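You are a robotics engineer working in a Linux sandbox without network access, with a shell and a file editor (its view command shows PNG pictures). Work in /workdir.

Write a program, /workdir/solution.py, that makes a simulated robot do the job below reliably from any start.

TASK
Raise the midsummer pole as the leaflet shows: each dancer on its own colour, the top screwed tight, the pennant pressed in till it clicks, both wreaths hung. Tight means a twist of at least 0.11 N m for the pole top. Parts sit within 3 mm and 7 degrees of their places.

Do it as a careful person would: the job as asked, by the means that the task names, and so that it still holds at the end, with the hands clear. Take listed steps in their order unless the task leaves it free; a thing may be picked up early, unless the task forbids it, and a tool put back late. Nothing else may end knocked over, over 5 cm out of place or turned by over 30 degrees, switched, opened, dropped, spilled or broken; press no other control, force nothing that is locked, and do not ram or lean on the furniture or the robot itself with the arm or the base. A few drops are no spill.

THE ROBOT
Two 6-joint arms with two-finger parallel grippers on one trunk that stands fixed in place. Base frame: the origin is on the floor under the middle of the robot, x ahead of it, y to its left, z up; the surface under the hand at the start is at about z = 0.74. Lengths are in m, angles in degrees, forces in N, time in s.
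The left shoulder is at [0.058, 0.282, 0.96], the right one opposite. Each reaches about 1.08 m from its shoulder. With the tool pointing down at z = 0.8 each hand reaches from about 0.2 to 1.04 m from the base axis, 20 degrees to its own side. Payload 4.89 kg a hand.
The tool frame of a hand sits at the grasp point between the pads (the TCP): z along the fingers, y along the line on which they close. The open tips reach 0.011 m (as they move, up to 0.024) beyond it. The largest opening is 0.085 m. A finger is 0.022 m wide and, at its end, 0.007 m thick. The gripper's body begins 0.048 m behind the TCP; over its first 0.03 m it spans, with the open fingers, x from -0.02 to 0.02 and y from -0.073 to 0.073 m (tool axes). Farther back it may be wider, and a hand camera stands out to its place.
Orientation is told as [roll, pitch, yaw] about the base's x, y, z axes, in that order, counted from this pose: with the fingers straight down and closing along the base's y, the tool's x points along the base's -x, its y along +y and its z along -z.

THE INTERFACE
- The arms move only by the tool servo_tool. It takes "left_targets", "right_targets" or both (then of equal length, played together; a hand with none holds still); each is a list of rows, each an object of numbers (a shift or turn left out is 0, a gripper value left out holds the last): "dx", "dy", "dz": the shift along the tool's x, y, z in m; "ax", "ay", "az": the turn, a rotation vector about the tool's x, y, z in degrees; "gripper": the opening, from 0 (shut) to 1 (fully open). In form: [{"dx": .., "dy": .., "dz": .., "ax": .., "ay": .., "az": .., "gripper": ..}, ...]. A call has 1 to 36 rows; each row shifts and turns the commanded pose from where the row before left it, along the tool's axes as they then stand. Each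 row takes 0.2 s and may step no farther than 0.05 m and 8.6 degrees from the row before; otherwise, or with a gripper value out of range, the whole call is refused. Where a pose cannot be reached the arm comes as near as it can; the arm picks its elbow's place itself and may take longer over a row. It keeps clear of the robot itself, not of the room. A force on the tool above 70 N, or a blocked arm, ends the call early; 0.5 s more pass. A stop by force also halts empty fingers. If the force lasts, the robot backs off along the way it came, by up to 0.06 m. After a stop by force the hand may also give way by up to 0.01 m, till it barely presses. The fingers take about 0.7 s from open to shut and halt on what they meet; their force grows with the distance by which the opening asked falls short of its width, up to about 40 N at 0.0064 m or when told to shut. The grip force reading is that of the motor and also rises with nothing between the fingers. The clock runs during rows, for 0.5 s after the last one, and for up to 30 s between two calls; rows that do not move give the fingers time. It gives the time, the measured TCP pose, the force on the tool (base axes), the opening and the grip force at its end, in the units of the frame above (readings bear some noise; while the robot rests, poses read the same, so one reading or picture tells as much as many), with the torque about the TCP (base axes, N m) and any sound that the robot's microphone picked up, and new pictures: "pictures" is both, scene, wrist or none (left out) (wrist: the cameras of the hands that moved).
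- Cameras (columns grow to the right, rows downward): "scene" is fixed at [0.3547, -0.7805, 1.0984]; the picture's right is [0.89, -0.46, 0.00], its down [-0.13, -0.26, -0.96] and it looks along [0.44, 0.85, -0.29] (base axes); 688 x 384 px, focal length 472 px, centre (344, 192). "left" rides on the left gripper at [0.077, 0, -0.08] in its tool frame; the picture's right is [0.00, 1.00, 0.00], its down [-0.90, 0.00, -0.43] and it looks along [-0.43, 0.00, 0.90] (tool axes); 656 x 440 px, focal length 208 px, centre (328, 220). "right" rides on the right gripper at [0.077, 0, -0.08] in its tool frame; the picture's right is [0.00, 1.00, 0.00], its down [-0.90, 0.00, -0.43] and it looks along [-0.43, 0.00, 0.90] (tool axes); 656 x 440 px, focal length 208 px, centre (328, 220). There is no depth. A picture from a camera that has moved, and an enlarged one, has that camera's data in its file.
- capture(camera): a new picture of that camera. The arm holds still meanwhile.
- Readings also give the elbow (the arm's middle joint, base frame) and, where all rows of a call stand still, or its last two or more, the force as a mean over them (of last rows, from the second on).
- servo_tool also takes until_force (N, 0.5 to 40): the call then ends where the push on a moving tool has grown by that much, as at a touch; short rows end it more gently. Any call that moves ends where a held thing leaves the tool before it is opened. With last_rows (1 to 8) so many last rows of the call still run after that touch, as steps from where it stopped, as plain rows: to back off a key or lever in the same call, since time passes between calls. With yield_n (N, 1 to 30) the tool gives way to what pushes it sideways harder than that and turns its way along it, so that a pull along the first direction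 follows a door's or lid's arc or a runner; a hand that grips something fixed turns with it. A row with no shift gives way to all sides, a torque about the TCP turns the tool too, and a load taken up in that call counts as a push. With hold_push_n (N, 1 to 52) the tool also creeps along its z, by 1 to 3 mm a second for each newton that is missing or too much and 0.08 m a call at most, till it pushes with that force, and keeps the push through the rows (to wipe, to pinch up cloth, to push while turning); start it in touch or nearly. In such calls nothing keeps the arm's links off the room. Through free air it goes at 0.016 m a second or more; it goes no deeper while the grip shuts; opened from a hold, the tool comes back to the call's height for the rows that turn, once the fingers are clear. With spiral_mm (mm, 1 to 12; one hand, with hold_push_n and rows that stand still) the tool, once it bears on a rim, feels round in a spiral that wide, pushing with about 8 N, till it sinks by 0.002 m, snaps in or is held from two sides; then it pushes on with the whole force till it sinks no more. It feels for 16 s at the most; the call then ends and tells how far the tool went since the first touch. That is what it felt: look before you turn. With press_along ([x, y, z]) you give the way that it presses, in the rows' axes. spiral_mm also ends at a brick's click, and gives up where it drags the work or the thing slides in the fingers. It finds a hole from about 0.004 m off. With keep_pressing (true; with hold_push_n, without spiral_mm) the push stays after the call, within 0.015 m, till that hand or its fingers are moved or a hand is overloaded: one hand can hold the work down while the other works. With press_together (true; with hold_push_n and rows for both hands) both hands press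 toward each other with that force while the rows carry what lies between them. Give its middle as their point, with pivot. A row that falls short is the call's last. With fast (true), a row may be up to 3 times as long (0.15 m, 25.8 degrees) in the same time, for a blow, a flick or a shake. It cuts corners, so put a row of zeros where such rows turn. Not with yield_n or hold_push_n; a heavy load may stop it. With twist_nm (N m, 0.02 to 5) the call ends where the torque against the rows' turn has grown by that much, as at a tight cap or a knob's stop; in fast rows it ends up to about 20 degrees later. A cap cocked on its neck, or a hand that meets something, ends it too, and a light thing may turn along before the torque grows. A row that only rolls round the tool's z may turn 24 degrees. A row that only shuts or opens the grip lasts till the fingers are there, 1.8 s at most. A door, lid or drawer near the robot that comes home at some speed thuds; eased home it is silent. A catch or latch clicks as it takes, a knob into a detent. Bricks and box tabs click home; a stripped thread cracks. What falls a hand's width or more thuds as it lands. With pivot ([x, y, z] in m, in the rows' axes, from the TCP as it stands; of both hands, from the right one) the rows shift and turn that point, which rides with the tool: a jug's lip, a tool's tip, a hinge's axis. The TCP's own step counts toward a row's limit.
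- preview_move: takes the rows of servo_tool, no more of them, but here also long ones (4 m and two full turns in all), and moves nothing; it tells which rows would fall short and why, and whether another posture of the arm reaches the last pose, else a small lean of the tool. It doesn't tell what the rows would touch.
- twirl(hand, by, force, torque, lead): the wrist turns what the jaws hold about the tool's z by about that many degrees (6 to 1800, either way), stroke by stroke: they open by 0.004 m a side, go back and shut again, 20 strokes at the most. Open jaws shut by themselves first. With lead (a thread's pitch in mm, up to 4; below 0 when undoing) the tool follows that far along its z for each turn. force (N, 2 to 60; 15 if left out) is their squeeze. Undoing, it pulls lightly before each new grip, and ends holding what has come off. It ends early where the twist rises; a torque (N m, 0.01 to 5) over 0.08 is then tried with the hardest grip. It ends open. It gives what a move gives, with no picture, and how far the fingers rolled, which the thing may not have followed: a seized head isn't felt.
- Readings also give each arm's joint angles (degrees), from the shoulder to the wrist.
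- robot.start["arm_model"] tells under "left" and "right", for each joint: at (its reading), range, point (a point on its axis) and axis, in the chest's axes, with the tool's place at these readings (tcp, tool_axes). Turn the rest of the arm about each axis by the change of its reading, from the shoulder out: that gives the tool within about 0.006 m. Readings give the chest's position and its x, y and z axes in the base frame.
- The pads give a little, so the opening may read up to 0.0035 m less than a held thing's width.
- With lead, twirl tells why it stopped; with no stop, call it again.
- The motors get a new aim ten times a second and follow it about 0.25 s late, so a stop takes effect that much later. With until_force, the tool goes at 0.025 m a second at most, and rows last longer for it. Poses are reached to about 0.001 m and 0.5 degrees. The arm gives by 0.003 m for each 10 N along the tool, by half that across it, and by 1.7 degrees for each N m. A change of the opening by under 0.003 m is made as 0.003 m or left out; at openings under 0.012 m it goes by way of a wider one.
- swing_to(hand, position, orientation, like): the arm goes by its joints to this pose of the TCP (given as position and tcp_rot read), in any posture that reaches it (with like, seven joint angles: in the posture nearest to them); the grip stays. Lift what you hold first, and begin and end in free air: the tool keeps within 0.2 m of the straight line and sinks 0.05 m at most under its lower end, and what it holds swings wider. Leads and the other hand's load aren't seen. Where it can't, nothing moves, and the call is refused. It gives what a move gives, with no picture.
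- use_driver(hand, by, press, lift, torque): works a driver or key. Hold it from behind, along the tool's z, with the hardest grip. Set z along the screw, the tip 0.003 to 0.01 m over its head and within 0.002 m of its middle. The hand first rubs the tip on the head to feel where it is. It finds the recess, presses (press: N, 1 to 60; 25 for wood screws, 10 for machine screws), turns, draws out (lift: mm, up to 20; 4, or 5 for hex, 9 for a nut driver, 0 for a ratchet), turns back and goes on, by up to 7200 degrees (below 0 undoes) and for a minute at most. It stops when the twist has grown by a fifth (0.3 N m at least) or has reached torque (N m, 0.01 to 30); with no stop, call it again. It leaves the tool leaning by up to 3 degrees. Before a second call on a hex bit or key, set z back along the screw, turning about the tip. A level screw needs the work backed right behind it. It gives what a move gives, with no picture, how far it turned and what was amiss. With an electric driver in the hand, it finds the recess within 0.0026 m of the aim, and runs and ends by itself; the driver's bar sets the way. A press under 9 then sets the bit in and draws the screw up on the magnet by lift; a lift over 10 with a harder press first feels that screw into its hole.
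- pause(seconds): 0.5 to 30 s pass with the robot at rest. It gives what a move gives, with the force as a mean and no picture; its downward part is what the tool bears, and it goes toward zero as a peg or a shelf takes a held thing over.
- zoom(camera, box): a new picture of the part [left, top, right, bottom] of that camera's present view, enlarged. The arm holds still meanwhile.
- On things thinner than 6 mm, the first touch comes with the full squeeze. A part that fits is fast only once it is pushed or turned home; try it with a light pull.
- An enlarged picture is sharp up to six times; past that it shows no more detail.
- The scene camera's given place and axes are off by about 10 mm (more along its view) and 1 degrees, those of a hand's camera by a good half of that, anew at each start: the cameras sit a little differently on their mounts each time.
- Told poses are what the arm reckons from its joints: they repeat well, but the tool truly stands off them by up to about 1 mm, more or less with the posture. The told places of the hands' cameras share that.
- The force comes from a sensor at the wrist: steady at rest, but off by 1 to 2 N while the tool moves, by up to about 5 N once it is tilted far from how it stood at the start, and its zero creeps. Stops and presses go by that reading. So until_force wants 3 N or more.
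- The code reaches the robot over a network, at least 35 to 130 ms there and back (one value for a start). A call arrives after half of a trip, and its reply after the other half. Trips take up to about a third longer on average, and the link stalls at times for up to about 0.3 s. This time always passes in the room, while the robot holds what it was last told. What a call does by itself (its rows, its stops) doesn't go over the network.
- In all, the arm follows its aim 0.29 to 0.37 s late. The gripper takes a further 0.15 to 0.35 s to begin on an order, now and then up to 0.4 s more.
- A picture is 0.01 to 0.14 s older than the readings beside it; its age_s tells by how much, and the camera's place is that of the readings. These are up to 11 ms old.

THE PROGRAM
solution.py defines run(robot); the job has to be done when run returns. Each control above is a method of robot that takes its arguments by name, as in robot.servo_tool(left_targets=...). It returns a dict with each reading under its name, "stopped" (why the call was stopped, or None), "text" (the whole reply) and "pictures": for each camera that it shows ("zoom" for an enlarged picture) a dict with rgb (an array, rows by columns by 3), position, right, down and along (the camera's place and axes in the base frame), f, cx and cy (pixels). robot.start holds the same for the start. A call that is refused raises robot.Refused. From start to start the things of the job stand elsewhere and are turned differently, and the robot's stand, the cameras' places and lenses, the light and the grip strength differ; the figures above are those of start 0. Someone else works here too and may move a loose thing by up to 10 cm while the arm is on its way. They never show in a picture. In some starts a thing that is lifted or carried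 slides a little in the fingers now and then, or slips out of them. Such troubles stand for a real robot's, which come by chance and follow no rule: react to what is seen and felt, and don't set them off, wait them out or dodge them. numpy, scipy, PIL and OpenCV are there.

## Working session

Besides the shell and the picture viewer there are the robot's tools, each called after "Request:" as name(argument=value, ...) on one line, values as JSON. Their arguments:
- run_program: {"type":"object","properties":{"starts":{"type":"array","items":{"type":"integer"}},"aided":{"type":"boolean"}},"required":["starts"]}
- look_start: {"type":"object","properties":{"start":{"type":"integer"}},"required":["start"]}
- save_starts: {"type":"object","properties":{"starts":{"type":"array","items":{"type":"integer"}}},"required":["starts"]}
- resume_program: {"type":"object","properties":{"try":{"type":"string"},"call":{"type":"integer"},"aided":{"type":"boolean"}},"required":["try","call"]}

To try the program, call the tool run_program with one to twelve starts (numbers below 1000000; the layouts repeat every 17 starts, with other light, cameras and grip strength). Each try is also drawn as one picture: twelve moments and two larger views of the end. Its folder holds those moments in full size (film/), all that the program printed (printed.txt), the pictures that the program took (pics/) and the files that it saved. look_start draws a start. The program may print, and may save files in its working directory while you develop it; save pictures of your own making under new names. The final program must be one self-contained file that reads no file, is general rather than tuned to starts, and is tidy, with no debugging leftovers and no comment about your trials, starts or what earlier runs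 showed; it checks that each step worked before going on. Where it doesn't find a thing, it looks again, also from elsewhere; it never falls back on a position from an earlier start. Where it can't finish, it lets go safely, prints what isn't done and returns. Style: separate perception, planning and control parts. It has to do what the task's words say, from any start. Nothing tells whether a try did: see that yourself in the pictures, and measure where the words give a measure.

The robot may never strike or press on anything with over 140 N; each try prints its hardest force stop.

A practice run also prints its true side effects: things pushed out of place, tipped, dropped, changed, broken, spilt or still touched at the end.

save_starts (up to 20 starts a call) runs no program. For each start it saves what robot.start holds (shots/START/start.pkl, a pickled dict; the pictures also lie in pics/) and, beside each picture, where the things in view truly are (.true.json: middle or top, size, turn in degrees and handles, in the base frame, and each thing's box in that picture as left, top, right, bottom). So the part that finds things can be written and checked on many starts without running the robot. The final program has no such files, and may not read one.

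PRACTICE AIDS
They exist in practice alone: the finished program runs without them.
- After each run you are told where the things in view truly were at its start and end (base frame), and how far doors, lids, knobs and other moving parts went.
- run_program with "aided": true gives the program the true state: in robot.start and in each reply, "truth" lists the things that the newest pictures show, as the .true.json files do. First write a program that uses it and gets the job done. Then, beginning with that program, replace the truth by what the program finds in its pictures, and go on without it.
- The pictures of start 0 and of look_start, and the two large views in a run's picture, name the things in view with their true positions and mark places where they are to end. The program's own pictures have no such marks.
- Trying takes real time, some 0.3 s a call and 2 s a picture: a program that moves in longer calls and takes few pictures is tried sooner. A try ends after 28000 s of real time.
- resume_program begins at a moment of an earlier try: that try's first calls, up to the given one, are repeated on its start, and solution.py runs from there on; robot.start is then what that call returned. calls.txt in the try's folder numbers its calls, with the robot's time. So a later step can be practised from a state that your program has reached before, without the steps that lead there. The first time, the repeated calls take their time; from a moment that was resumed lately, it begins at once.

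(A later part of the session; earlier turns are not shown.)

```bash
cd /workdir && cat src/c_parts.py src/c2_table.py
```

```text
COLOURS = ("purple", "red", "blue", "yellow", "white")      # in their order round the foot
PEG_RING, PEG_ANGLES, FOOT_TOP, PEG_TOP = 0.053, (18, 90, 162, 234, 306), 0.022, 0.032
TENON, SHOULDER, STUD_TOP = 0.0175, 0.1675, 0.1915          # heights on the pole
BAR_THICK, PIN_START, PIN_END = 0.012, 0.065, 0.0847
HOOK = 0.0723                                               # from the crossbar's middle to a hung eyelet's
TOP_HEIGHT, SOCKET = 0.0546, 0.016
THREAD_START = 0.0037                                       # how far the top stands over its seat before it is turned
EYE = 0.0353                                                # from a wreath's middle to its eyelet's


def foot_model():
    pieces = [lathe([(0, 0), (75, 0), (75, 19.8), (72.8, 22), (0, 22)], "green", 48),
              block([(8.1, 5.1, 22.05), (0, 0, 22.05)], "dark")]
    for colour, angle in zip(COLOURS, PEG_ANGLES):
        place = PEG_RING / MM * level(angle)
        pieces.append(placed(lathe([(15.05, 22.1), (0, 22.1)], colour, 32), place))
        pieces.append(placed(lathe([(4.2, 22), (4.2, 31), (3, 32.2), (0, 32.2)], "hidden", 8), place))
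    return Model(*pieces)


def dancer_model(colour):
    profile = [(0, 0), (11.9, 0), (11.3, 17), (11.15, 19.85), (9.6, 29.7), (5.6, 34.8), (8.65, 38.8), (8.65, 46.3),
               (4, 52.1), (0, 52.1)]
    return Model(lathe(profile, [colour, colour, "dark", colour, colour] + ["skin"] * 4),
                 placed(torus(8, 1.35, "leaf", 16, 4), (0, 0, 48.55)))


def pole_model():
    return Model(block([(0, 0, 0), (7, 4, 0), (7.8, 4.8, 1), (7.8, 4.8, 17.5)], "wood"),
                 lathe([(0, 17.5), (10.5, 17.5), (9.5, 167.5), (0, 167.5)], "wood"),
                 box(6.4, 3.9, 167.5, 177.6, "wood"),
                 lathe([(2.75, 177.6), (2.75, 190.3), (1.8, 191.5), (0, 191.5)], "brass", 12),
                 *garland((10.7, 21.3), (9.85, 163.2), 1.65, 4))


def crossbar_model():
    pin = lathe([(2.85, 65), (2.85, 78), (4, 82.4), (2.5, 84.7), (0, 84.7)], "brass", 12)
    wood = block([(0, 0, 0), (6.85, 4.3, 0), (63.9, 9, 0), (64.9, 10, 1), (64.9, 10, 11), (63.9, 9, 12),
                  (6.85, 4.3, 12), (0, 0, 12)], ["dark"] + ["green"] * 5 + ["dark"])
    return Model(wood, placed(pin, (0, 0, 6), turn(Y, 90)), placed(pin, (0, 0, 6), turn(Y, -90)))


def top_model():
    profile = [(0, 0), (3, 0), (13, 0), (13, 19.7), (8.6, 26.1), (8.6, 42.7), (10.4, 44.7), (10.4, 53.1), (8.9, 54.6),
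               (3.2, 54.6), (0, 54.6)]
    return Model(lathe(profile, ["dark"] + ["wood"] * 4 + ["brass"] * 4 + ["dark"]),
                 *garland((9.2, 25.7), (9, 40.7), 1.75, 1))


def cloth(corners, paint):
    """A flat piece, 2 mm thick, in the x-z plane."""
    middle = np.mean(corners, axis=0)
    rings = [[(x, y, z) for x, z in ring] for ring, y in
             (([middle] * 4, 1), (corners, 1), (corners, -1), ([middle] * 4, -1))]
    return skin_over(rings, paint)


def pennant_model():
    return Model(lathe([(0, 0), (3, 0), (3, 56.8), (4, 60.9), (2.4, 64), (0, 64)], "white", 12),
                 cloth([(3, 28.5), (52, 41), (52, 42.3), (3, 42.3)], "yellow"),
                 cloth([(3, 42.3), (52, 42.3), (52, 43.6), (3, 57)], "blue"))


def wreath_model():
    """The ring lies in the x-z plane; the eyelet is up, and its bore runs along x."""
    eyelet = lathe([(6.6, -4), (8.2, -4), (8.2, 4), (6.6, 4), (6.6, -4)], "brass", 20)
    pieces = [placed(torus(23.05, 5, "leaf", 16, 8), rot=turn(X, 90)), placed(eyelet, (0, 0, EYE / MM), turn(Y, 90))]
    for index, side in itertools.product(range(8), (90, -90)):
        flower = lathe([(0, 4.1), (3.7, 5.1), (0, 6.1)], "white" if index % 2 else "yellow", 8)
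        pieces.append(placed(flower, turn(Y, 45 * index) @ (23.05 * Z), turn(X, side)))
    return Model(*pieces)


def rack_model():
    return Model(box(64, 22, 0, 24, "brown"))


def stand_model():
    pin = lathe([(3, 50), (3, 65), (4, 68), (0, 70)], "brass", 8)
    return Model(box(30, 22, 0, 10, "brown"), box(8, 8, 10, 107, "brown"), box(50, 8, 107, 119, "brown"),
                 placed(pin, (0, 0, 113), turn(Y, 90)), placed(pin, (0, 0, 113), turn(Y, -90)))


def feeder_model():
    return Model(box(60, 54, 0, 74, "slate"), placed(box(38, 57, 74.5, 75.5, "white"), (0, -28, 0)))


def leaflet_model():
    """The leaning sheet with its large green figures; y points away from the reader."""
    pieces = [placed(box(210, 150, -2, 0, "white"), (0, 150, 0))]
    for x, y, wide, high in ((139, 68, 40, 40), (-160, 194, 36, 21), (20, 33, 30, 16)):
        points, faces, paints = lathe([(1, 0.2), (0, 0.2)], "green")
        pieces.append((points * (wide, high, 1) + (x, y, 0), faces, paints))
    return Model(*[placed(piece, rot=turn(X, 63)) for piece in pieces])


def tip_reach(width):
    """How far the finger tips stand out beyond the TCP at that opening."""
    return np.sqrt(0.057 ** 2 - (width / 2 - 0.005) ** 2) - 0.0325


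def fingers_model(width):
    """What the hand puts in its own camera's way (tool frame)."""
    half, tip = width / 2 / MM, tip_reach(width) / MM
    pieces = [box(20, 45, -110, -47, "hidden")]
    for side in (1, -1):
        pieces.append(placed(box(11, 6.5, tip - 37, tip, "hidden"), (0, side * (half + 6.5), 0)))
        pieces.append(placed(box(16, 17, -90, tip - 35, "hidden"), (0, side * (half + 17), 0)))
    return Model(*pieces)



# =============================================================================
# THE PARTS: how each lies about, how it may be held, and where it belongs
# =============================================================================
Grip = namedtuple("Grip", "tool width cost point")      # tool pose and point of touch, both in the part's frame
TIP_GAP = 0.0015                                        # between a finger's corner and what lies under it


def grips_at(point, closing, approach, width, depth, cost, aside=0.0):
    """The two grips, camera to either side, whose tips reach depth beyond the point."""
    place = point + approach * (depth - tip_reach(width)) + aside * np.cross(closing, approach)
    return [Grip(pose(place, axes_from(approach, way * closing)), width, cost, point) for way in (1, -1)]


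def flat_grips(point, closing, down, width, floor, tilts, cost=0.0):
    """Grips, tilted about the closing line, on a part whose point lies only floor above the ground."""
    grips = []
    for tilt in tilts:
        aside, slant = np.clip(0.00025 * tilt, -0.005, 0.005), np.radians(abs(tilt))
        depth = (floor - TIP_GAP - (0.011 - abs(aside)) * np.sin(slant)) / np.cos(slant)
        grips += grips_at(point, closing, turn(closing, tilt) @ down, width, depth, cost + abs(tilt) / 10, aside)
    return grips


def round_grips(width, ways, count=12, first=0.0):
    """Grips from all round on a turned part; ways lists (tilt from its axis, height, depth, cost)."""
    grips = []
    for (tilt, height, depth, cost), index in itertools.product(ways, range(count)):
        closing = level(first + 360 * index / count)
        both = grips_at(height * Z, closing, turn(closing, tilt) @ -Z, width, depth, cost)
        grips += both if tilt else both[:1]
    return grips


def end_grips(length):
    """Grips by both ends on a turned part that lies on its side."""
    return flat_grips(length / 2 * Z, Z, turn(Y, -3) @ X, length, 0.0105, (0, 15, -15, 30, -30, 45, -45), 2)


def resting(model, rot=np.eye(3), lift=0.0):
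    """The model, so turned, with its middle over the origin and its lowest point at lift."""
    middle = rot @ model.centre
    return pose((-middle[0], -middle[1], lift - (model.points @ rot[2]).min()), rot)


def spins(count):
    return [pose(rot=turn(Z, 360 * index / count)) for index in range(count)]


class Part:
    """What is known of a thing beforehand."""

    def __init__(self, model, key):
        self.model = model
        self.key = key                  # the paint by which it is sought
        self.laid = [resting(model)]    # how it is laid out for the job
        self.fallen = []                # how else it may come to lie
        self.grips = []                 # by which it can be fitted
        self.spare_grips = []           # by which it can only be moved about
        self.twins = spins(1)           # the turns that leave it the same
        self.parent, self.seat = None, None
        self.entry = 0.0                # the length of the straight move into its seat

    @property
    def round(self):
        return len(self.twins) > 4

    def lying(self, slope, angles=(0,)):
        return [resting(self.model, turn(Y, slope) @ turn(Z, angle)) for angle in angles]


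def foot_part():
    part = Part(foot_model(), "purple")
    pegs = [PEG_RING * level(angle) + (FOOT_TOP + 0.006) * Z for angle in PEG_ANGLES]
    for a, b in zip(pegs, pegs[1:] + pegs[:1]):
        part.grips += flat_grips((a + b) / 2, unit(b - a), -Z, 0.0701, 0.006, (0, 10, -10, 20, -20))
    return part


def dancer_part(colour, angle):
    part = Part(dancer_model(colour), "skin" if colour == "white" else colour)
    part.fallen, part.twins = part.lying(92), spins(12)
    part.grips = round_grips(0.0228, ((0, 0.017, 0.0094, 0), (15, 0.017, 0.008, 0.7), (30, 0.017, 0.007, 1.5),
                                      (45, 0.013, 0.003, 3)))
    part.spare_grips = end_grips(0.052) + round_grips(0.0228, ((70, 0.016, 0.005, 2), (90, 0.016, 0.009, 1)))
    part.spare_grips += round_grips(0.0228, ((38, 0.02, 0.008, 3), (46, 0.022, 0.008, 3.5), (55, 0.022, 0.008, 4)), 24)
    part.parent, part.seat, part.entry = "foot", pose(PEG_RING * level(angle) + FOOT_TOP * Z), PEG_TOP - FOOT_TOP
    return part


def pole_part():
    part = Part(pole_model(), "brass")
    part.laid, part.fallen, part.twins = [resting(part.model, lift=0.0065)], part.lying(90, (0, 45, 90, 135)), spins(2)
    part.grips = round_grips(0.0204, ((0, 0.143, 0.0174, 0), (20, 0.143, 0.012, 1.5), (45, 0.135, 0.0015, 4),
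                                      (70, 0.135, 0.005, 4), (90, 0.135, 0.008, 4)), 16, 11.25)
    part.parent, part.seat, part.entry = "foot", pose((FOOT_TOP - TENON) * Z), TENON
    return part


def crossbar_part():
    part = Part(crossbar_model(), "brass")
    part.twins, tilts = spins(2), (0, 15, -15, 30, -30)
    part.grips = flat_grips(0.006 * Z, Y, -Z, 0.0199, 0.0055, tilts)
    for along in (0.03, -0.03, 0.05, -0.05):
        part.spare_grips += flat_grips(0.006 * Z + along * X, Y, -Z, 0.0199, 0.0055, tilts, 40 * abs(along))
    part.parent, part.seat, part.entry = "pole", pose(SHOULDER * Z), STUD_TOP - SHOULDER
    return part


def top_part():
    part = Part(top_model(), "brass")
    part.laid, part.twins = part.lying(94, (0, 60, 120)), spins(12)
    part.fallen = [resting(part.model, turn(Z, angle)) for angle in (0, 60, 120)]
    part.grips = round_grips(0.0259, ((0, 0.012, 0.0074, 0), (20, 0.012, 0.006, 1), (48, 0.012, 0.0035, 2),
                                      (66, 0.013, 0.006, 2), (86, 0.014, 0.009, 2)))
    part.spare_grips = end_grips(TOP_HEIGHT) + round_grips(0.0259, ((106, 0.013, 0.006, 2), (126, 0.012, 0.004, 3)))
    height = SHOULDER + BAR_THICK + THREAD_START
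    part.parent, part.seat, part.entry = "pole", pose(height * Z), STUD_TOP - height
    return part


def pennant_part():
    part = Part(pennant_model(), "blue")
    part.laid = [resting(part.model, lift=0.005)]
    part.grips = flat_grips(0.04 * Z, Y, -Z, 0.006, 0.0185, (0, 15, -15))
    part.parent, part.seat, part.entry = "top", pose((TOP_HEIGHT - SOCKET) * Z), SOCKET
    return part


def wreath_part():
    part = Part(wreath_model(), "yellow")
    part.laid, part.twins = [resting(part.model, turn(X, 86))], spins(2)
    for bore in (X, -X):
        down, middle = turn(bore, -4) @ np.cross(Z, bore), np.zeros(3)
        part.grips += flat_grips(middle, bore, down, 0.056, 0.007, (0, -10, -20))
        for angle in (0, 22.5, -22.5, 45, -45):
            part.spare_grips += flat_grips(middle, turn(down, angle) @ bore, down, 0.056, 0.007,
                                           (0, 10, -10, 20, -20), abs(angle) / 45)
        for angle in range(45, 316, 45):
            out = turn(down, angle) @ np.cross(bore, down)
            part.spare_grips += flat_grips(0.0212 * out, out, down, 0.0135, 0.007, (0, 15, -15, 28, -28), 2)
    part.parent, part.seat = "crossbar", pose((HOOK, 0, BAR_THICK / 2 - 0.0007 - EYE))
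    part.entry = PIN_END - HOOK + 0.004
    return part


FIXTURES = {"leaflet": Part(leaflet_model(), "green"), "rack": Part(rack_model(), "brown"),
            "stand": Part(stand_model(), "brown"), "feeder": Part(feeder_model(), "slate")}
DANCERS = {colour + " dancer": dancer_part(colour, angle) for colour, angle in zip(COLOURS, PEG_ANGLES)}
WREATHS = dict.fromkeys(("left wreath", "right wreath"), wreath_part())
PARTS = {**FIXTURES, "foot": foot_part(), **DANCERS, "pole": pole_part(), "crossbar": crossbar_part(),
         "top": top_part(), "pennant": pennant_part(), **WREATHS}
ORDER = [name for name, part in PARTS.items() if part.parent]
POLE_HOLDS = round_grips(0.0204, ((70, 0.115, 0.0124, 0), (58, 0.112, 0.0124, 1)), 16, 11.25)
SCREW_GRIP = PARTS["top"].grips[0]
```

```bash
cd /workdir && cat src/d_vision.py
```

```text
# =============================================================================
# PERCEPTION: pictures, colours, and the fitting of models to pictures
# =============================================================================
# Each paint as (log red/green, log blue/green, log brightness) against the table top, and its spread.
SHADES = np.array([
    [(-0.34, -0.33, -0.62), (0.14, 0.17, 0.55)],    # green
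    [(-0.40, -0.29, -0.88), (0.19, 0.20, 0.55)],    # leaf
    [(0.08, -0.15, -0.12), (0.07, 0.12, 0.35)],     # wood
    [(0.18, -0.66, -0.50), (0.16, 0.38, 0.55)],     # brass
    [(-0.20, -0.20, -1.80), (0.35, 0.35, 0.65)],    # dark
    [(0.15, -0.09, -0.08), (0.09, 0.13, 0.35)],     # skin
    [(1.00, -0.03, -0.78), (0.32, 0.25, 0.45)],     # red
    [(-0.44, 0.58, -0.72), (0.27, 0.22, 0.45)],     # blue
    [(0.16, -1.00, -0.32), (0.12, 0.38, 0.38)],     # yellow
    [(0.29, 0.70, -0.68), (0.18, 0.24, 0.45)],      # purple
    [(-0.02, 0.06, 0.03), (0.06, 0.08, 0.34)],      # white
    [(0.32, -0.30, -0.65), (0.14, 0.20, 0.45)],     # brown
    [(-0.10, 0.17, -1.26), (0.16, 0.22, 0.55)],     # slate
    [(0.00, 0.00, -9.00), (0.10, 0.10, 0.10)],      # hidden
])


def shade_of(rgb):
    """Colours that are already divided by the table's colour, as shades."""
    logs = np.log(np.maximum(rgb, 0) + 0.04)
    bright = np.log(np.maximum(rgb.mean(axis=-1), 0) + 0.04)
    return np.stack([logs[..., 0] - logs[..., 1], logs[..., 2] - logs[..., 1], bright], axis=-1)


def likeness(shade, paint):
    """From 0 to 1: how well a shade goes with a paint (an index, or an array of them)."""
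    miss = ((shade - SHADES[paint, 0]) / SHADES[paint, 1]) ** 2
    return np.exp(-0.5 * np.maximum(miss.sum(axis=-1) - 2.0, 0))


def tint_of(rgb):
    """How a colour stands out from the table top and its shadows; strong colours are toned down."""
    tint = shade_of(rgb)
    tint[..., 2] = 0.35 * np.minimum(tint[..., 2] + 0.25, 0)
    return tint / np.sqrt(np.linalg.norm(tint, axis=-1, keepdims=True) + 0.15)


def paint_colours(paints):
    """The colours of paints against the table top; -1 is the table itself."""
    shade = np.where(np.asarray(paints)[..., None] < 0, 0.0, SHADES[paints, 0])
    rgb = np.exp(shade[..., [0, 2, 1]] * [1, 0, 1])
    return np.maximum(rgb / rgb.mean(axis=-1, keepdims=True) * np.exp(shade[..., 2:]) - 0.04, 0)


class View:
    """A picture with the pose of the camera that took it."""

    def __init__(self, picture, camera, table_colour):
        self.rgb = np.asarray(picture["rgb"], np.float32)[..., :3] / np.asarray(table_colour, np.float32)
        self.f = picture["f"]
        self.middle = np.array([picture["cx"], picture["cy"]])
        self.size = np.array(self.rgb.shape[1::-1])
        self.camera = camera
        self.screens = []           # (model, pose) of things that may hide what is sought
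        self.blurred, self.tints, self.explained = {}, None, 0

    @property
    def eye(self):
        return self.camera[:3, 3]

    def project(self, points):
        """Pixels and depths of points in the base frame."""
        local = (np.asarray(points) - self.eye) @ self.camera[:3, :3]
        return self.f * local[..., :2] / np.maximum(local[..., 2:], 1e-3) + self.middle, local[..., 2]

    def rays(self, pixels):
        flat = (np.asarray(pixels, float) - self.middle) / self.f
        return np.concatenate([flat, np.ones_like(flat[..., :1])], axis=-1) @ self.camera[:3, :3].T

    def on_level(self, pixels, height):
        """Where the rays through pixels meet a level plane."""
        rays = self.rays(pixels)
        return self.eye + rays * ((height - self.eye[2]) / np.minimum(rays[..., 2:], -1e-3))

    def within(self, pixels, margin=1.0):
        return ((pixels > margin) & (pixels < self.size - margin)).all(axis=-1)

    def colours(self, pixels, blur=0.0):
        blur = round(blur * 2) / 2
        if blur not in self.blurred:
            self.blurred[blur] = cv2.GaussianBlur(self.rgb, (0, 0), blur) if blur else self.rgb
        image = self.blurred[blur]
        spot = np.clip(pixels - 0.5, 0, self.size - 1.001)
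        col, row = spot[..., 0].astype(int), spot[..., 1].astype(int)
        u, v = (spot[..., 0] - col)[..., None], (spot[..., 1] - row)[..., None]
        return ((image[row, col] * (1 - u) + image[row, col + 1] * u) * (1 - v)
                + (image[row + 1, col] * (1 - u) + image[row + 1, col + 1] * u) * v)


def cast(view, things, pixels):
    """Depth and paint of the nearest of the posed models at each pixel (inf and -1 where there is none)."""
    depths, paints = np.full(len(pixels), np.inf), np.full(len(pixels), -1)
    for model, frame in things:
        spots, depth = view.project(apply(frame, model.points))
        if not len(pixels) or (spots.min(axis=0) > pixels.max(axis=0)).any() or (spots.max(axis=0) < pixels.min(axis=0)).any():
            continue
        facing = ((apply(inverse(frame), view.eye) - model.middles) * model.normals).sum(axis=1) > 0
        shown = np.flatnonzero(facing & (depth[model.faces] > 0.004).all(axis=1))
        corners = spots[model.faces[shown]]
        low, high = corners.min(axis=1), corners.max(axis=1)
        u, v = pixels[:, :1], pixels[:, 1:]
        pixel, face = np.nonzero((u >= low[:, 0]) & (u <= high[:, 0]) & (v >= low[:, 1]) & (v <= high[:, 1]))
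        to = corners[face] - pixels[pixel, None]
        ahead, behind = np.roll(to, -1, axis=1), np.roll(to, 1, axis=1)
        shares = ahead[..., 0] * behind[..., 1] - ahead[..., 1] * behind[..., 0]
        total = shares.sum(axis=1, keepdims=True)
        shares = shares / np.where(np.abs(total) < 1e-9, np.nan, total)
        hit = (shares >= -1e-6).all(axis=1)
        pixel, face = pixel[hit], shown[face[hit]]
        found = 1 / (shares[hit] / depth[model.faces[face]]).sum(axis=1)
        nearer = np.flatnonzero(found < depths[pixel])
        nearer = nearer[np.argsort(-found[nearer])]
        depths[pixel[nearer]], paints[pixel[nearer]] = found[nearer], model.paints[face[nearer]]
    return depths, paints


def outline(view, model, frame, count=260):
    """Visible points on the model's outlines and colour borders.

    Gives the points (model frame), their pixels, the outward normals there and the paints within and without."""
    facing = ((apply(inverse(frame), view.eye) - model.middles) * model.normals).sum(axis=1) > 0
    one, other = model.edge_faces.T
    border = facing[one] & facing[other] & ((model.paints[one] != model.paints[other]) | (one == other))
    edges = np.flatnonzero((facing[one] != facing[other]) | border)
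    ends = model.points[model.edges[edges]]
    spots, _ = view.project(apply(frame, ends))
    along = spots[:, 1] - spots[:, 0]
    lengths = np.linalg.norm(along, axis=1) * view.within(spots, -0.5 * view.size.max()).any(axis=1) + 1e-9
    count = int(np.clip(lengths.sum() / 2, 1, count))
    marks = (np.arange(count) + 0.5) / count * lengths.sum()
    which = np.searchsorted(np.cumsum(lengths), marks)
    share = 1 - (np.cumsum(lengths)[which] - marks) / lengths[which]
    points = ends[which, 0] + share[:, None] * (ends[which, 1] - ends[which, 0])
    pixels, depths = view.project(apply(frame, points))
    normals = along[which, ::-1] * [1, -1] / lengths[which, None]
    step = 0.00035 * view.f / np.maximum(depths, 0.01)[:, None] * normals
    hits, paints = cast(view, [(model, frame)], np.vstack([pixels - step, pixels + step]))
    hits, paints = hits.reshape(2, -1), paints.reshape(2, -1)
    flip = np.abs(hits[1] - depths) < np.abs(hits[0] - depths)
    normals[flip] *= -1
    inner, outer = np.where(flip, paints[::-1], paints)
    good = (inner != outer) & (inner >= 0) & (hits.min(axis=0) > depths - 0.004) & view.within(pixels, 3)
    good &= (inner != PAINT["hidden"]) & (outer != PAINT["hidden"]) & (depths > 0.02)
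    if view.screens:
        around = np.vstack([pixels + 0.0015 * view.f / np.maximum(depths, 0.01)[:, None] * way
                            for way in ((1, 0), (-1, 0), (0, 1), (0, -1))])
        good &= cast(view, view.screens, around)[0].reshape(4, -1).min(axis=0) > depths + 0.004
    return points[good], pixels[good], normals[good], inner[good], outer[good]


def find_edges(view, pixels, normals, inner, outer, reach):
    """Seeks, along each normal, the step between the two paints. Gives offsets (px) and their merits."""
    stride = max(0.5, reach / 12)
    side = 5 if stride < 0.75 else 3
    count = int(np.ceil(reach / stride)) + side
    offsets = np.arange(-count, count + 1) * stride
    spots = pixels[:, None] + offsets[None, :, None] * normals[:, None]
    tangents = (normals[:, ::-1] * [1, -1])[:, None] * max(1.0, stride)
    profile = sum(view.colours(spots + way * tangents, 0.5 * stride if stride > 1 else 0) for way in (-1, 0, 1)) / 3
    windows = np.lib.stride_tricks.sliding_window_view(profile, 2 * side + 1, axis=1)
    before, after = windows[..., :side // 2 + 1].mean(axis=-1), windows[..., -(side // 2 + 1):].mean(axis=-1)
    shade_in, shade_out = shade_of(before), shade_of(after)
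    contrast = np.linalg.norm((shade_in - shade_out) * [2.5, 2.5, 1.0], axis=-1)
    across = unit_rows(before - after)
    slope = ((windows[..., side - 1] - windows[..., side + 1]) * across).sum(axis=-1)
    merit = likeness(shade_in, inner[:, None]) * (1.3 - likeness(shade_out, inner[:, None]))
    merit *= np.where(outer[:, None] < 0, 1.0, likeness(shade_out, outer[:, None]))
    merit *= contrast / (contrast + 0.35) * view.within(spots[:, side:-side])
    centres = offsets[side:-side]
    sharp = np.sqrt(np.clip(slope / np.maximum(np.linalg.norm(before - after, axis=-1), 0.08), 0, 1))
    best = np.argmax(merit * sharp * np.exp(-0.5 * (centres / reach) ** 2), axis=1)
    rows = np.arange(len(best))
    fall = -np.diff(np.einsum("nck,nc->nk", windows[rows, best], across[rows, best]), axis=1)
    fall = np.maximum(fall - 0.3 * fall.max(axis=1, keepdims=True), 0) + 1e-9
    fine = (fall * (np.arange(2 * side) - side + 0.5)).sum(axis=1) / fall.sum(axis=1) * stride
    return centres[best] + fine, merit[rows, best]


def unit_rows(vectors):
    return vectors / np.maximum(np.linalg.norm(vectors, axis=-1, keepdims=True), 1e-9)


def match(view, model, frame, reach):
    """Model points, the edge pixels found for them within reach (m), normals and merits."""
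    points, pixels, normals, inner, outer = outline(view, model, frame)
    if not len(points):
        return points, pixels, normals, np.zeros(0)
    scale = view.f / max(view.project(apply(frame, points))[1].mean(), 0.02)
    offsets, merits = find_edges(view, pixels, normals, inner, outer, max(1.5, reach * scale))
    return points, pixels + offsets[:, None] * normals, normals, np.where(merits > 0.08, merits, 0)


class Fit:
    """A model's pose, the share of its outline that was found in place, and how much the pictures resemble it."""

    def __init__(self, frame, support, score):
        self.frame, self.support, self.score = frame, support, score


def fit(views, model, frame, spread, reaches=(0.006, 0.003, 0.0015, 0.0008, 0.0005), axes=np.eye(3), pivot=None,
        spin=0.0):
    """Fits the model's pose to the views.

    spread says how far the pose may be off: three shifts (m) and three turns (degrees) along axes, about pivot.
    spin is a further turn about the model's own z."""
    pivot = apply(frame, model.centre) if pivot is None else pivot
    spread = np.maximum(np.r_[spread[:3], np.radians(spread[3:]), np.radians(spin)], 1e-7)
    change, now, support = np.zeros(7), frame, 0.0
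    for reach in reaches:
        matches = [(view, *match(view, model, now, reach)) for view in views]
        if sum(np.count_nonzero(found[-1]) for found in matches) < 8:
            return Fit(now, 0.0, 0.0)
        for _ in range(4):
            slopes, misses, merits, slack = [], [], [], []
            for view, points, edges, normals, merit in matches:
                world = apply(now, points)
                pixels, depths = view.project(world)
                pull = np.c_[normals, -(normals * (pixels - view.middle)).sum(axis=1) / view.f] @ view.camera[:3, :3].T
                slopes.append(np.c_[pull @ axes, np.cross(world - pivot - axes @ change[:3], pull) @ axes,
                                    np.cross(world - now[:3, 3], pull) @ now[:3, 2]])
                misses.append(((edges - pixels) * normals).sum(axis=1) * depths / view.f)
                merits.append(merit)
                slack.append(np.maximum(0.4 * reach, 0.5 * depths / view.f))
            slopes, misses, merits, slack = map(np.concatenate, (slopes, misses, merits, slack))
            weights = merits / (1 + (misses / slack) ** 2) ** 2 / (2 * slack) ** 2
            normal = slopes.T @ (slopes * weights[:, None]) + np.diag(spread ** -2)
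            change += np.linalg.solve(normal, slopes.T @ (weights * misses) - change / spread ** 2)
            now = shifted(turned(frame, turn(np.degrees(axes @ change[3:6])), pivot), axes @ change[:3])
            now = now @ pose(rot=turn(Z, np.degrees(change[6])))
        support = np.mean((merits > 0) & (np.abs(misses) < np.maximum(1.6 * slack, 0.0004)))
    return Fit(now, float(support), resemblance(views, model, now))


def resemblance(views, model, frame):
    """Up to 1: how well the model explains what stands out from the known things; nan if it is out of sight."""
    agree = total = seen = 0.0
    for view in views:
        pixels, depths = view.project(apply(frame, model.points))
        if depths.min() < 0.02:
            continue
        scale = view.f / depths.mean()
        low, high = np.clip([pixels.min(axis=0) - 0.005 * scale, pixels.max(axis=0) + 0.005 * scale], 0, view.size)
        step = max(0.001 * scale, 1.0, np.sqrt(np.prod(high - low) / 4000))
        grid = np.stack(np.meshgrid(*(np.arange(a, b, step) for a, b in zip(low, high))), axis=-1)
        if min(grid.shape[:2]) < 4:
            continue
        depth, paint, other_depth, other_paint = (out.reshape(grid.shape[:2]) for things in ([(model, frame)], view.screens)
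                                                  for out in cast(view, things, grid.reshape(-1, 2)))
        shows = depth < other_depth + 0.001
        shows &= np.isfinite(depth)
        both = np.where(shows, paint, other_paint)
        margin = np.ones((2 * int(0.003 * scale / step + 1) + 1,) * 2)
        used = (cv2.dilate(shows.astype(np.uint8), margin) > 0) & (shows | ~np.isfinite(depth))
        used &= cv2.dilate((both == PAINT["hidden"]).astype(np.uint8), np.ones((3, 3))) == 0
        drawn, known = (tint_of(cv2.GaussianBlur(paint_colours(paints), (0, 0), max(0.7, 1.2 / step)))
                        for paints in (both, np.where(shows & (other_paint == PAINT["hidden"]), -1, other_paint)))
        drawn, shown = (drawn - known)[used], (tint_of(view.colours(grid, min(0.6 * step, 4))) - known)[used]
        area = (step / scale) ** 2
        agree += 2 * area * (drawn * shown).sum()
        total += area * (drawn ** 2 + shown ** 2).sum()
        seen = max(seen, area * (used & shows).sum())
    return agree / total if seen > 0.04 * model.areas.sum() else np.nan


def blank_known(view):
    """Works out the view's tints, and blanks them where they are those of the known things."""
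    if view.tints is None:
        view.tints = tint_of(cv2.GaussianBlur(view.rgb, (0, 0), 0.7))
    for model, frame in view.screens[view.explained:]:
        pixels = view.project(apply(frame, model.points))[0]
        low, high = np.clip([pixels.min(axis=0) - 3, pixels.max(axis=0) + 3], 0, view.size).astype(int)
        if (high - low).min() > 3:
            grid = np.stack(np.meshgrid(*(np.arange(a, b, 2) + 1.0 for a, b in zip(low, high))), axis=-1)
            paints = np.concatenate([cast(view, [(model, frame)], part)[1] for part in
                                     np.array_split(grid.reshape(-1, 2), grid.size // 8000 + 1)]).reshape(grid.shape[:2])
            tints = view.tints[low[1]:high[1], low[0]:high[0]]
            for paint in np.unique(paints[paints >= 0]):
                where = cv2.dilate(np.kron(paints == paint, np.ones((2, 2))).astype(np.uint8), np.ones((5, 5))) > 0
                alike = tints @ unit(tint_of(paint_colours(paint))) > 0.8 * np.linalg.norm(tints, axis=-1)
                tints[where[:len(tints), :tints.shape[1]] & (alike | (paint == PAINT["hidden"]))] = 0
    view.explained = len(view.screens)


def probes(model, rest, count):
    """A few spots of each paint of a resting model, and some just off its surface: points, normals, paints."""
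    points, normals = apply(rest, model.spots), model.normals[model.spot_faces] @ rest[:3, :3].T
    paints = model.paints[model.spot_faces]
    usable = (normals[:, 2] > -0.4) & (paints != PAINT["hidden"])
    weights = np.cumsum(usable / np.sqrt(np.bincount(paints)[paints]))
    on = np.searchsorted(weights, (np.arange(count) + 0.5) / count * weights[-1])
    beside = points + 0.004 * normals
    off = np.flatnonzero(usable & (normals[:, 2] < 0.7) & (cKDTree(points).query(beside)[0] > 0.0035))
    off = off[np.linspace(0, len(off) - 1, min(count // 2, len(off))).astype(int)]
    return np.r_[points[on], beside[off]], normals[np.r_[on, off]], np.r_[paints[on], np.full(len(off), -1)]


def agreement(view, points, normals, paints, places, yaws):
    """A quick resemblance, from probes alone, for many places and yaws at once."""
    turns = Rotation.from_euler("z", yaws[:, None], degrees=True).as_matrix()
    pixels = view.project(places[:, None] + points @ turns.transpose(0, 2, 1))[0]
    facing = np.einsum("nk,nkd->nd", unit_rows(view.eye - places - points.mean(axis=0) * Z), turns) @ normals.T
    weights = np.maximum(np.where(paints < 0, 1.5 - 3 * np.abs(facing), facing), 0)
    col, row = np.moveaxis(np.clip(pixels, 0, view.size - 1).astype(int), -1, 0)
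    shown, drawn = view.tints[row, col] * view.within(pixels)[..., None], tint_of(paint_colours(paints))
    agree = np.einsum("nk,nkd,kd->n", weights, shown, drawn)
    return 2 * agree / (np.einsum("nk,nkd,nkd->n", weights, shown, shown) + weights @ (drawn ** 2).sum(axis=1) + 1e-6)


def best_by_cell(places, scores, cell, each, count):
    """Indices of the best scores, with only so many from each cell of the table."""
    cells = np.round(places[:, :2] / cell) @ [1, 1e4]
    order = np.lexsort((-scores, cells))
    order = order[np.arange(len(order)) - np.searchsorted(cells[order], cells[order]) < each]
    return order[np.argsort(-scores[order])[:count]]


def proposals(view, model, rest, key, allowed, grain):
    """Poses, with their quick scores, that put a spot of the key paint on a pixel of about that colour."""
    keyed = np.flatnonzero(model.paints[model.spot_faces] == PAINT[key])
    points = apply(rest, model.spots[keyed])
    anchor = points[np.argmax(model.normals[model.spot_faces[keyed]] @ rest[2, :3] + 20 * points[:, 2])]
    sought = tint_of(paint_colours(PAINT[key]))
    along = view.tints @ unit(sought)
    like = (along > 0.45 * norm(sought)) & (along > 0.85 * np.linalg.norm(view.tints, axis=-1))
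    ground = view.on_level(np.argwhere(like)[:, ::-1] + 0.5, anchor[2])
    ground = ground[np.unique(np.round(ground[:, :2] / grain) @ [1, 1e4], return_index=True)[1]]
    ground = ground[allowed(ground)]
    if not len(ground):
        return []
    steps = int(np.clip(1.2 * np.pi * np.linalg.norm(apply(rest, model.points)[:, :2], axis=1).max() / grain, 8, 90))
    circle = np.arange(steps) * 360 / steps
    places = (ground[:, None] - np.array([turn(Z, yaw) @ anchor for yaw in circle])).reshape(-1, 3)
    yaws = np.tile(circle, len(ground))
    for count, each, keep in ((20, 60, 2500), (160, 2, 40)):
        probed = probes(model, rest, count)
        scores = np.concatenate([agreement(view, *probed, places[at:at + 5000], yaws[at:at + 5000])
                                 for at in range(0, len(places), 5000)])
        best = best_by_cell(places, scores, 5 * grain, each, keep)
        places, yaws, scores = places[best], yaws[best], scores[best]
    return [(score, pose(place, turn(Z, yaw)) @ rest) for score, place, yaw in zip(scores, places, yaws)]


def distinct(model, entries, spacing, count):
    """The best of the (score, pose) entries, leaving out those that are close to a better one."""
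    kept, marks = [], np.zeros((0, 8, 3))
    for score, frame in sorted(entries, key=lambda entry: -entry[0]):
        mark = apply(frame, model.spots[::len(model.spots) // 8][:8])
        if len(kept) < count and (np.linalg.norm(marks - mark, axis=-1).max(axis=-1) > spacing).all():
            kept.append((score, frame))
            marks = np.vstack([marks, mark[None]])
    return kept


def search(views, model, rests, key, allowed, grain=0.003):
    """The likeliest poses, best first, of a model that rests in one of the given ways and may be turned at will."""
    for view in views:
        blank_known(view)
    entries = [entry for view, rest in itertools.product(views, rests)
               for entry in proposals(view, model, rest, key, allowed, grain)]
    entries = distinct(model, entries, grain, 400)
    places = np.array([apply(frame, model.centre) for _, frame in entries]).reshape(-1, 3)
    chosen = best_by_cell(places, np.array([score for score, _ in entries]), 15 * grain, 4, 30)
    entries = [(np.nan_to_num(resemblance(views, model, entries[index][1])), entries[index][1]) for index in chosen]
    return distinct(model, entries, 4 * grain, 8)


CAMERA = pose((0.0765, 0, -0.08), axes_from((-0.4292, 0, 0.9032), (-0.9032, 0, -0.4292)))
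```

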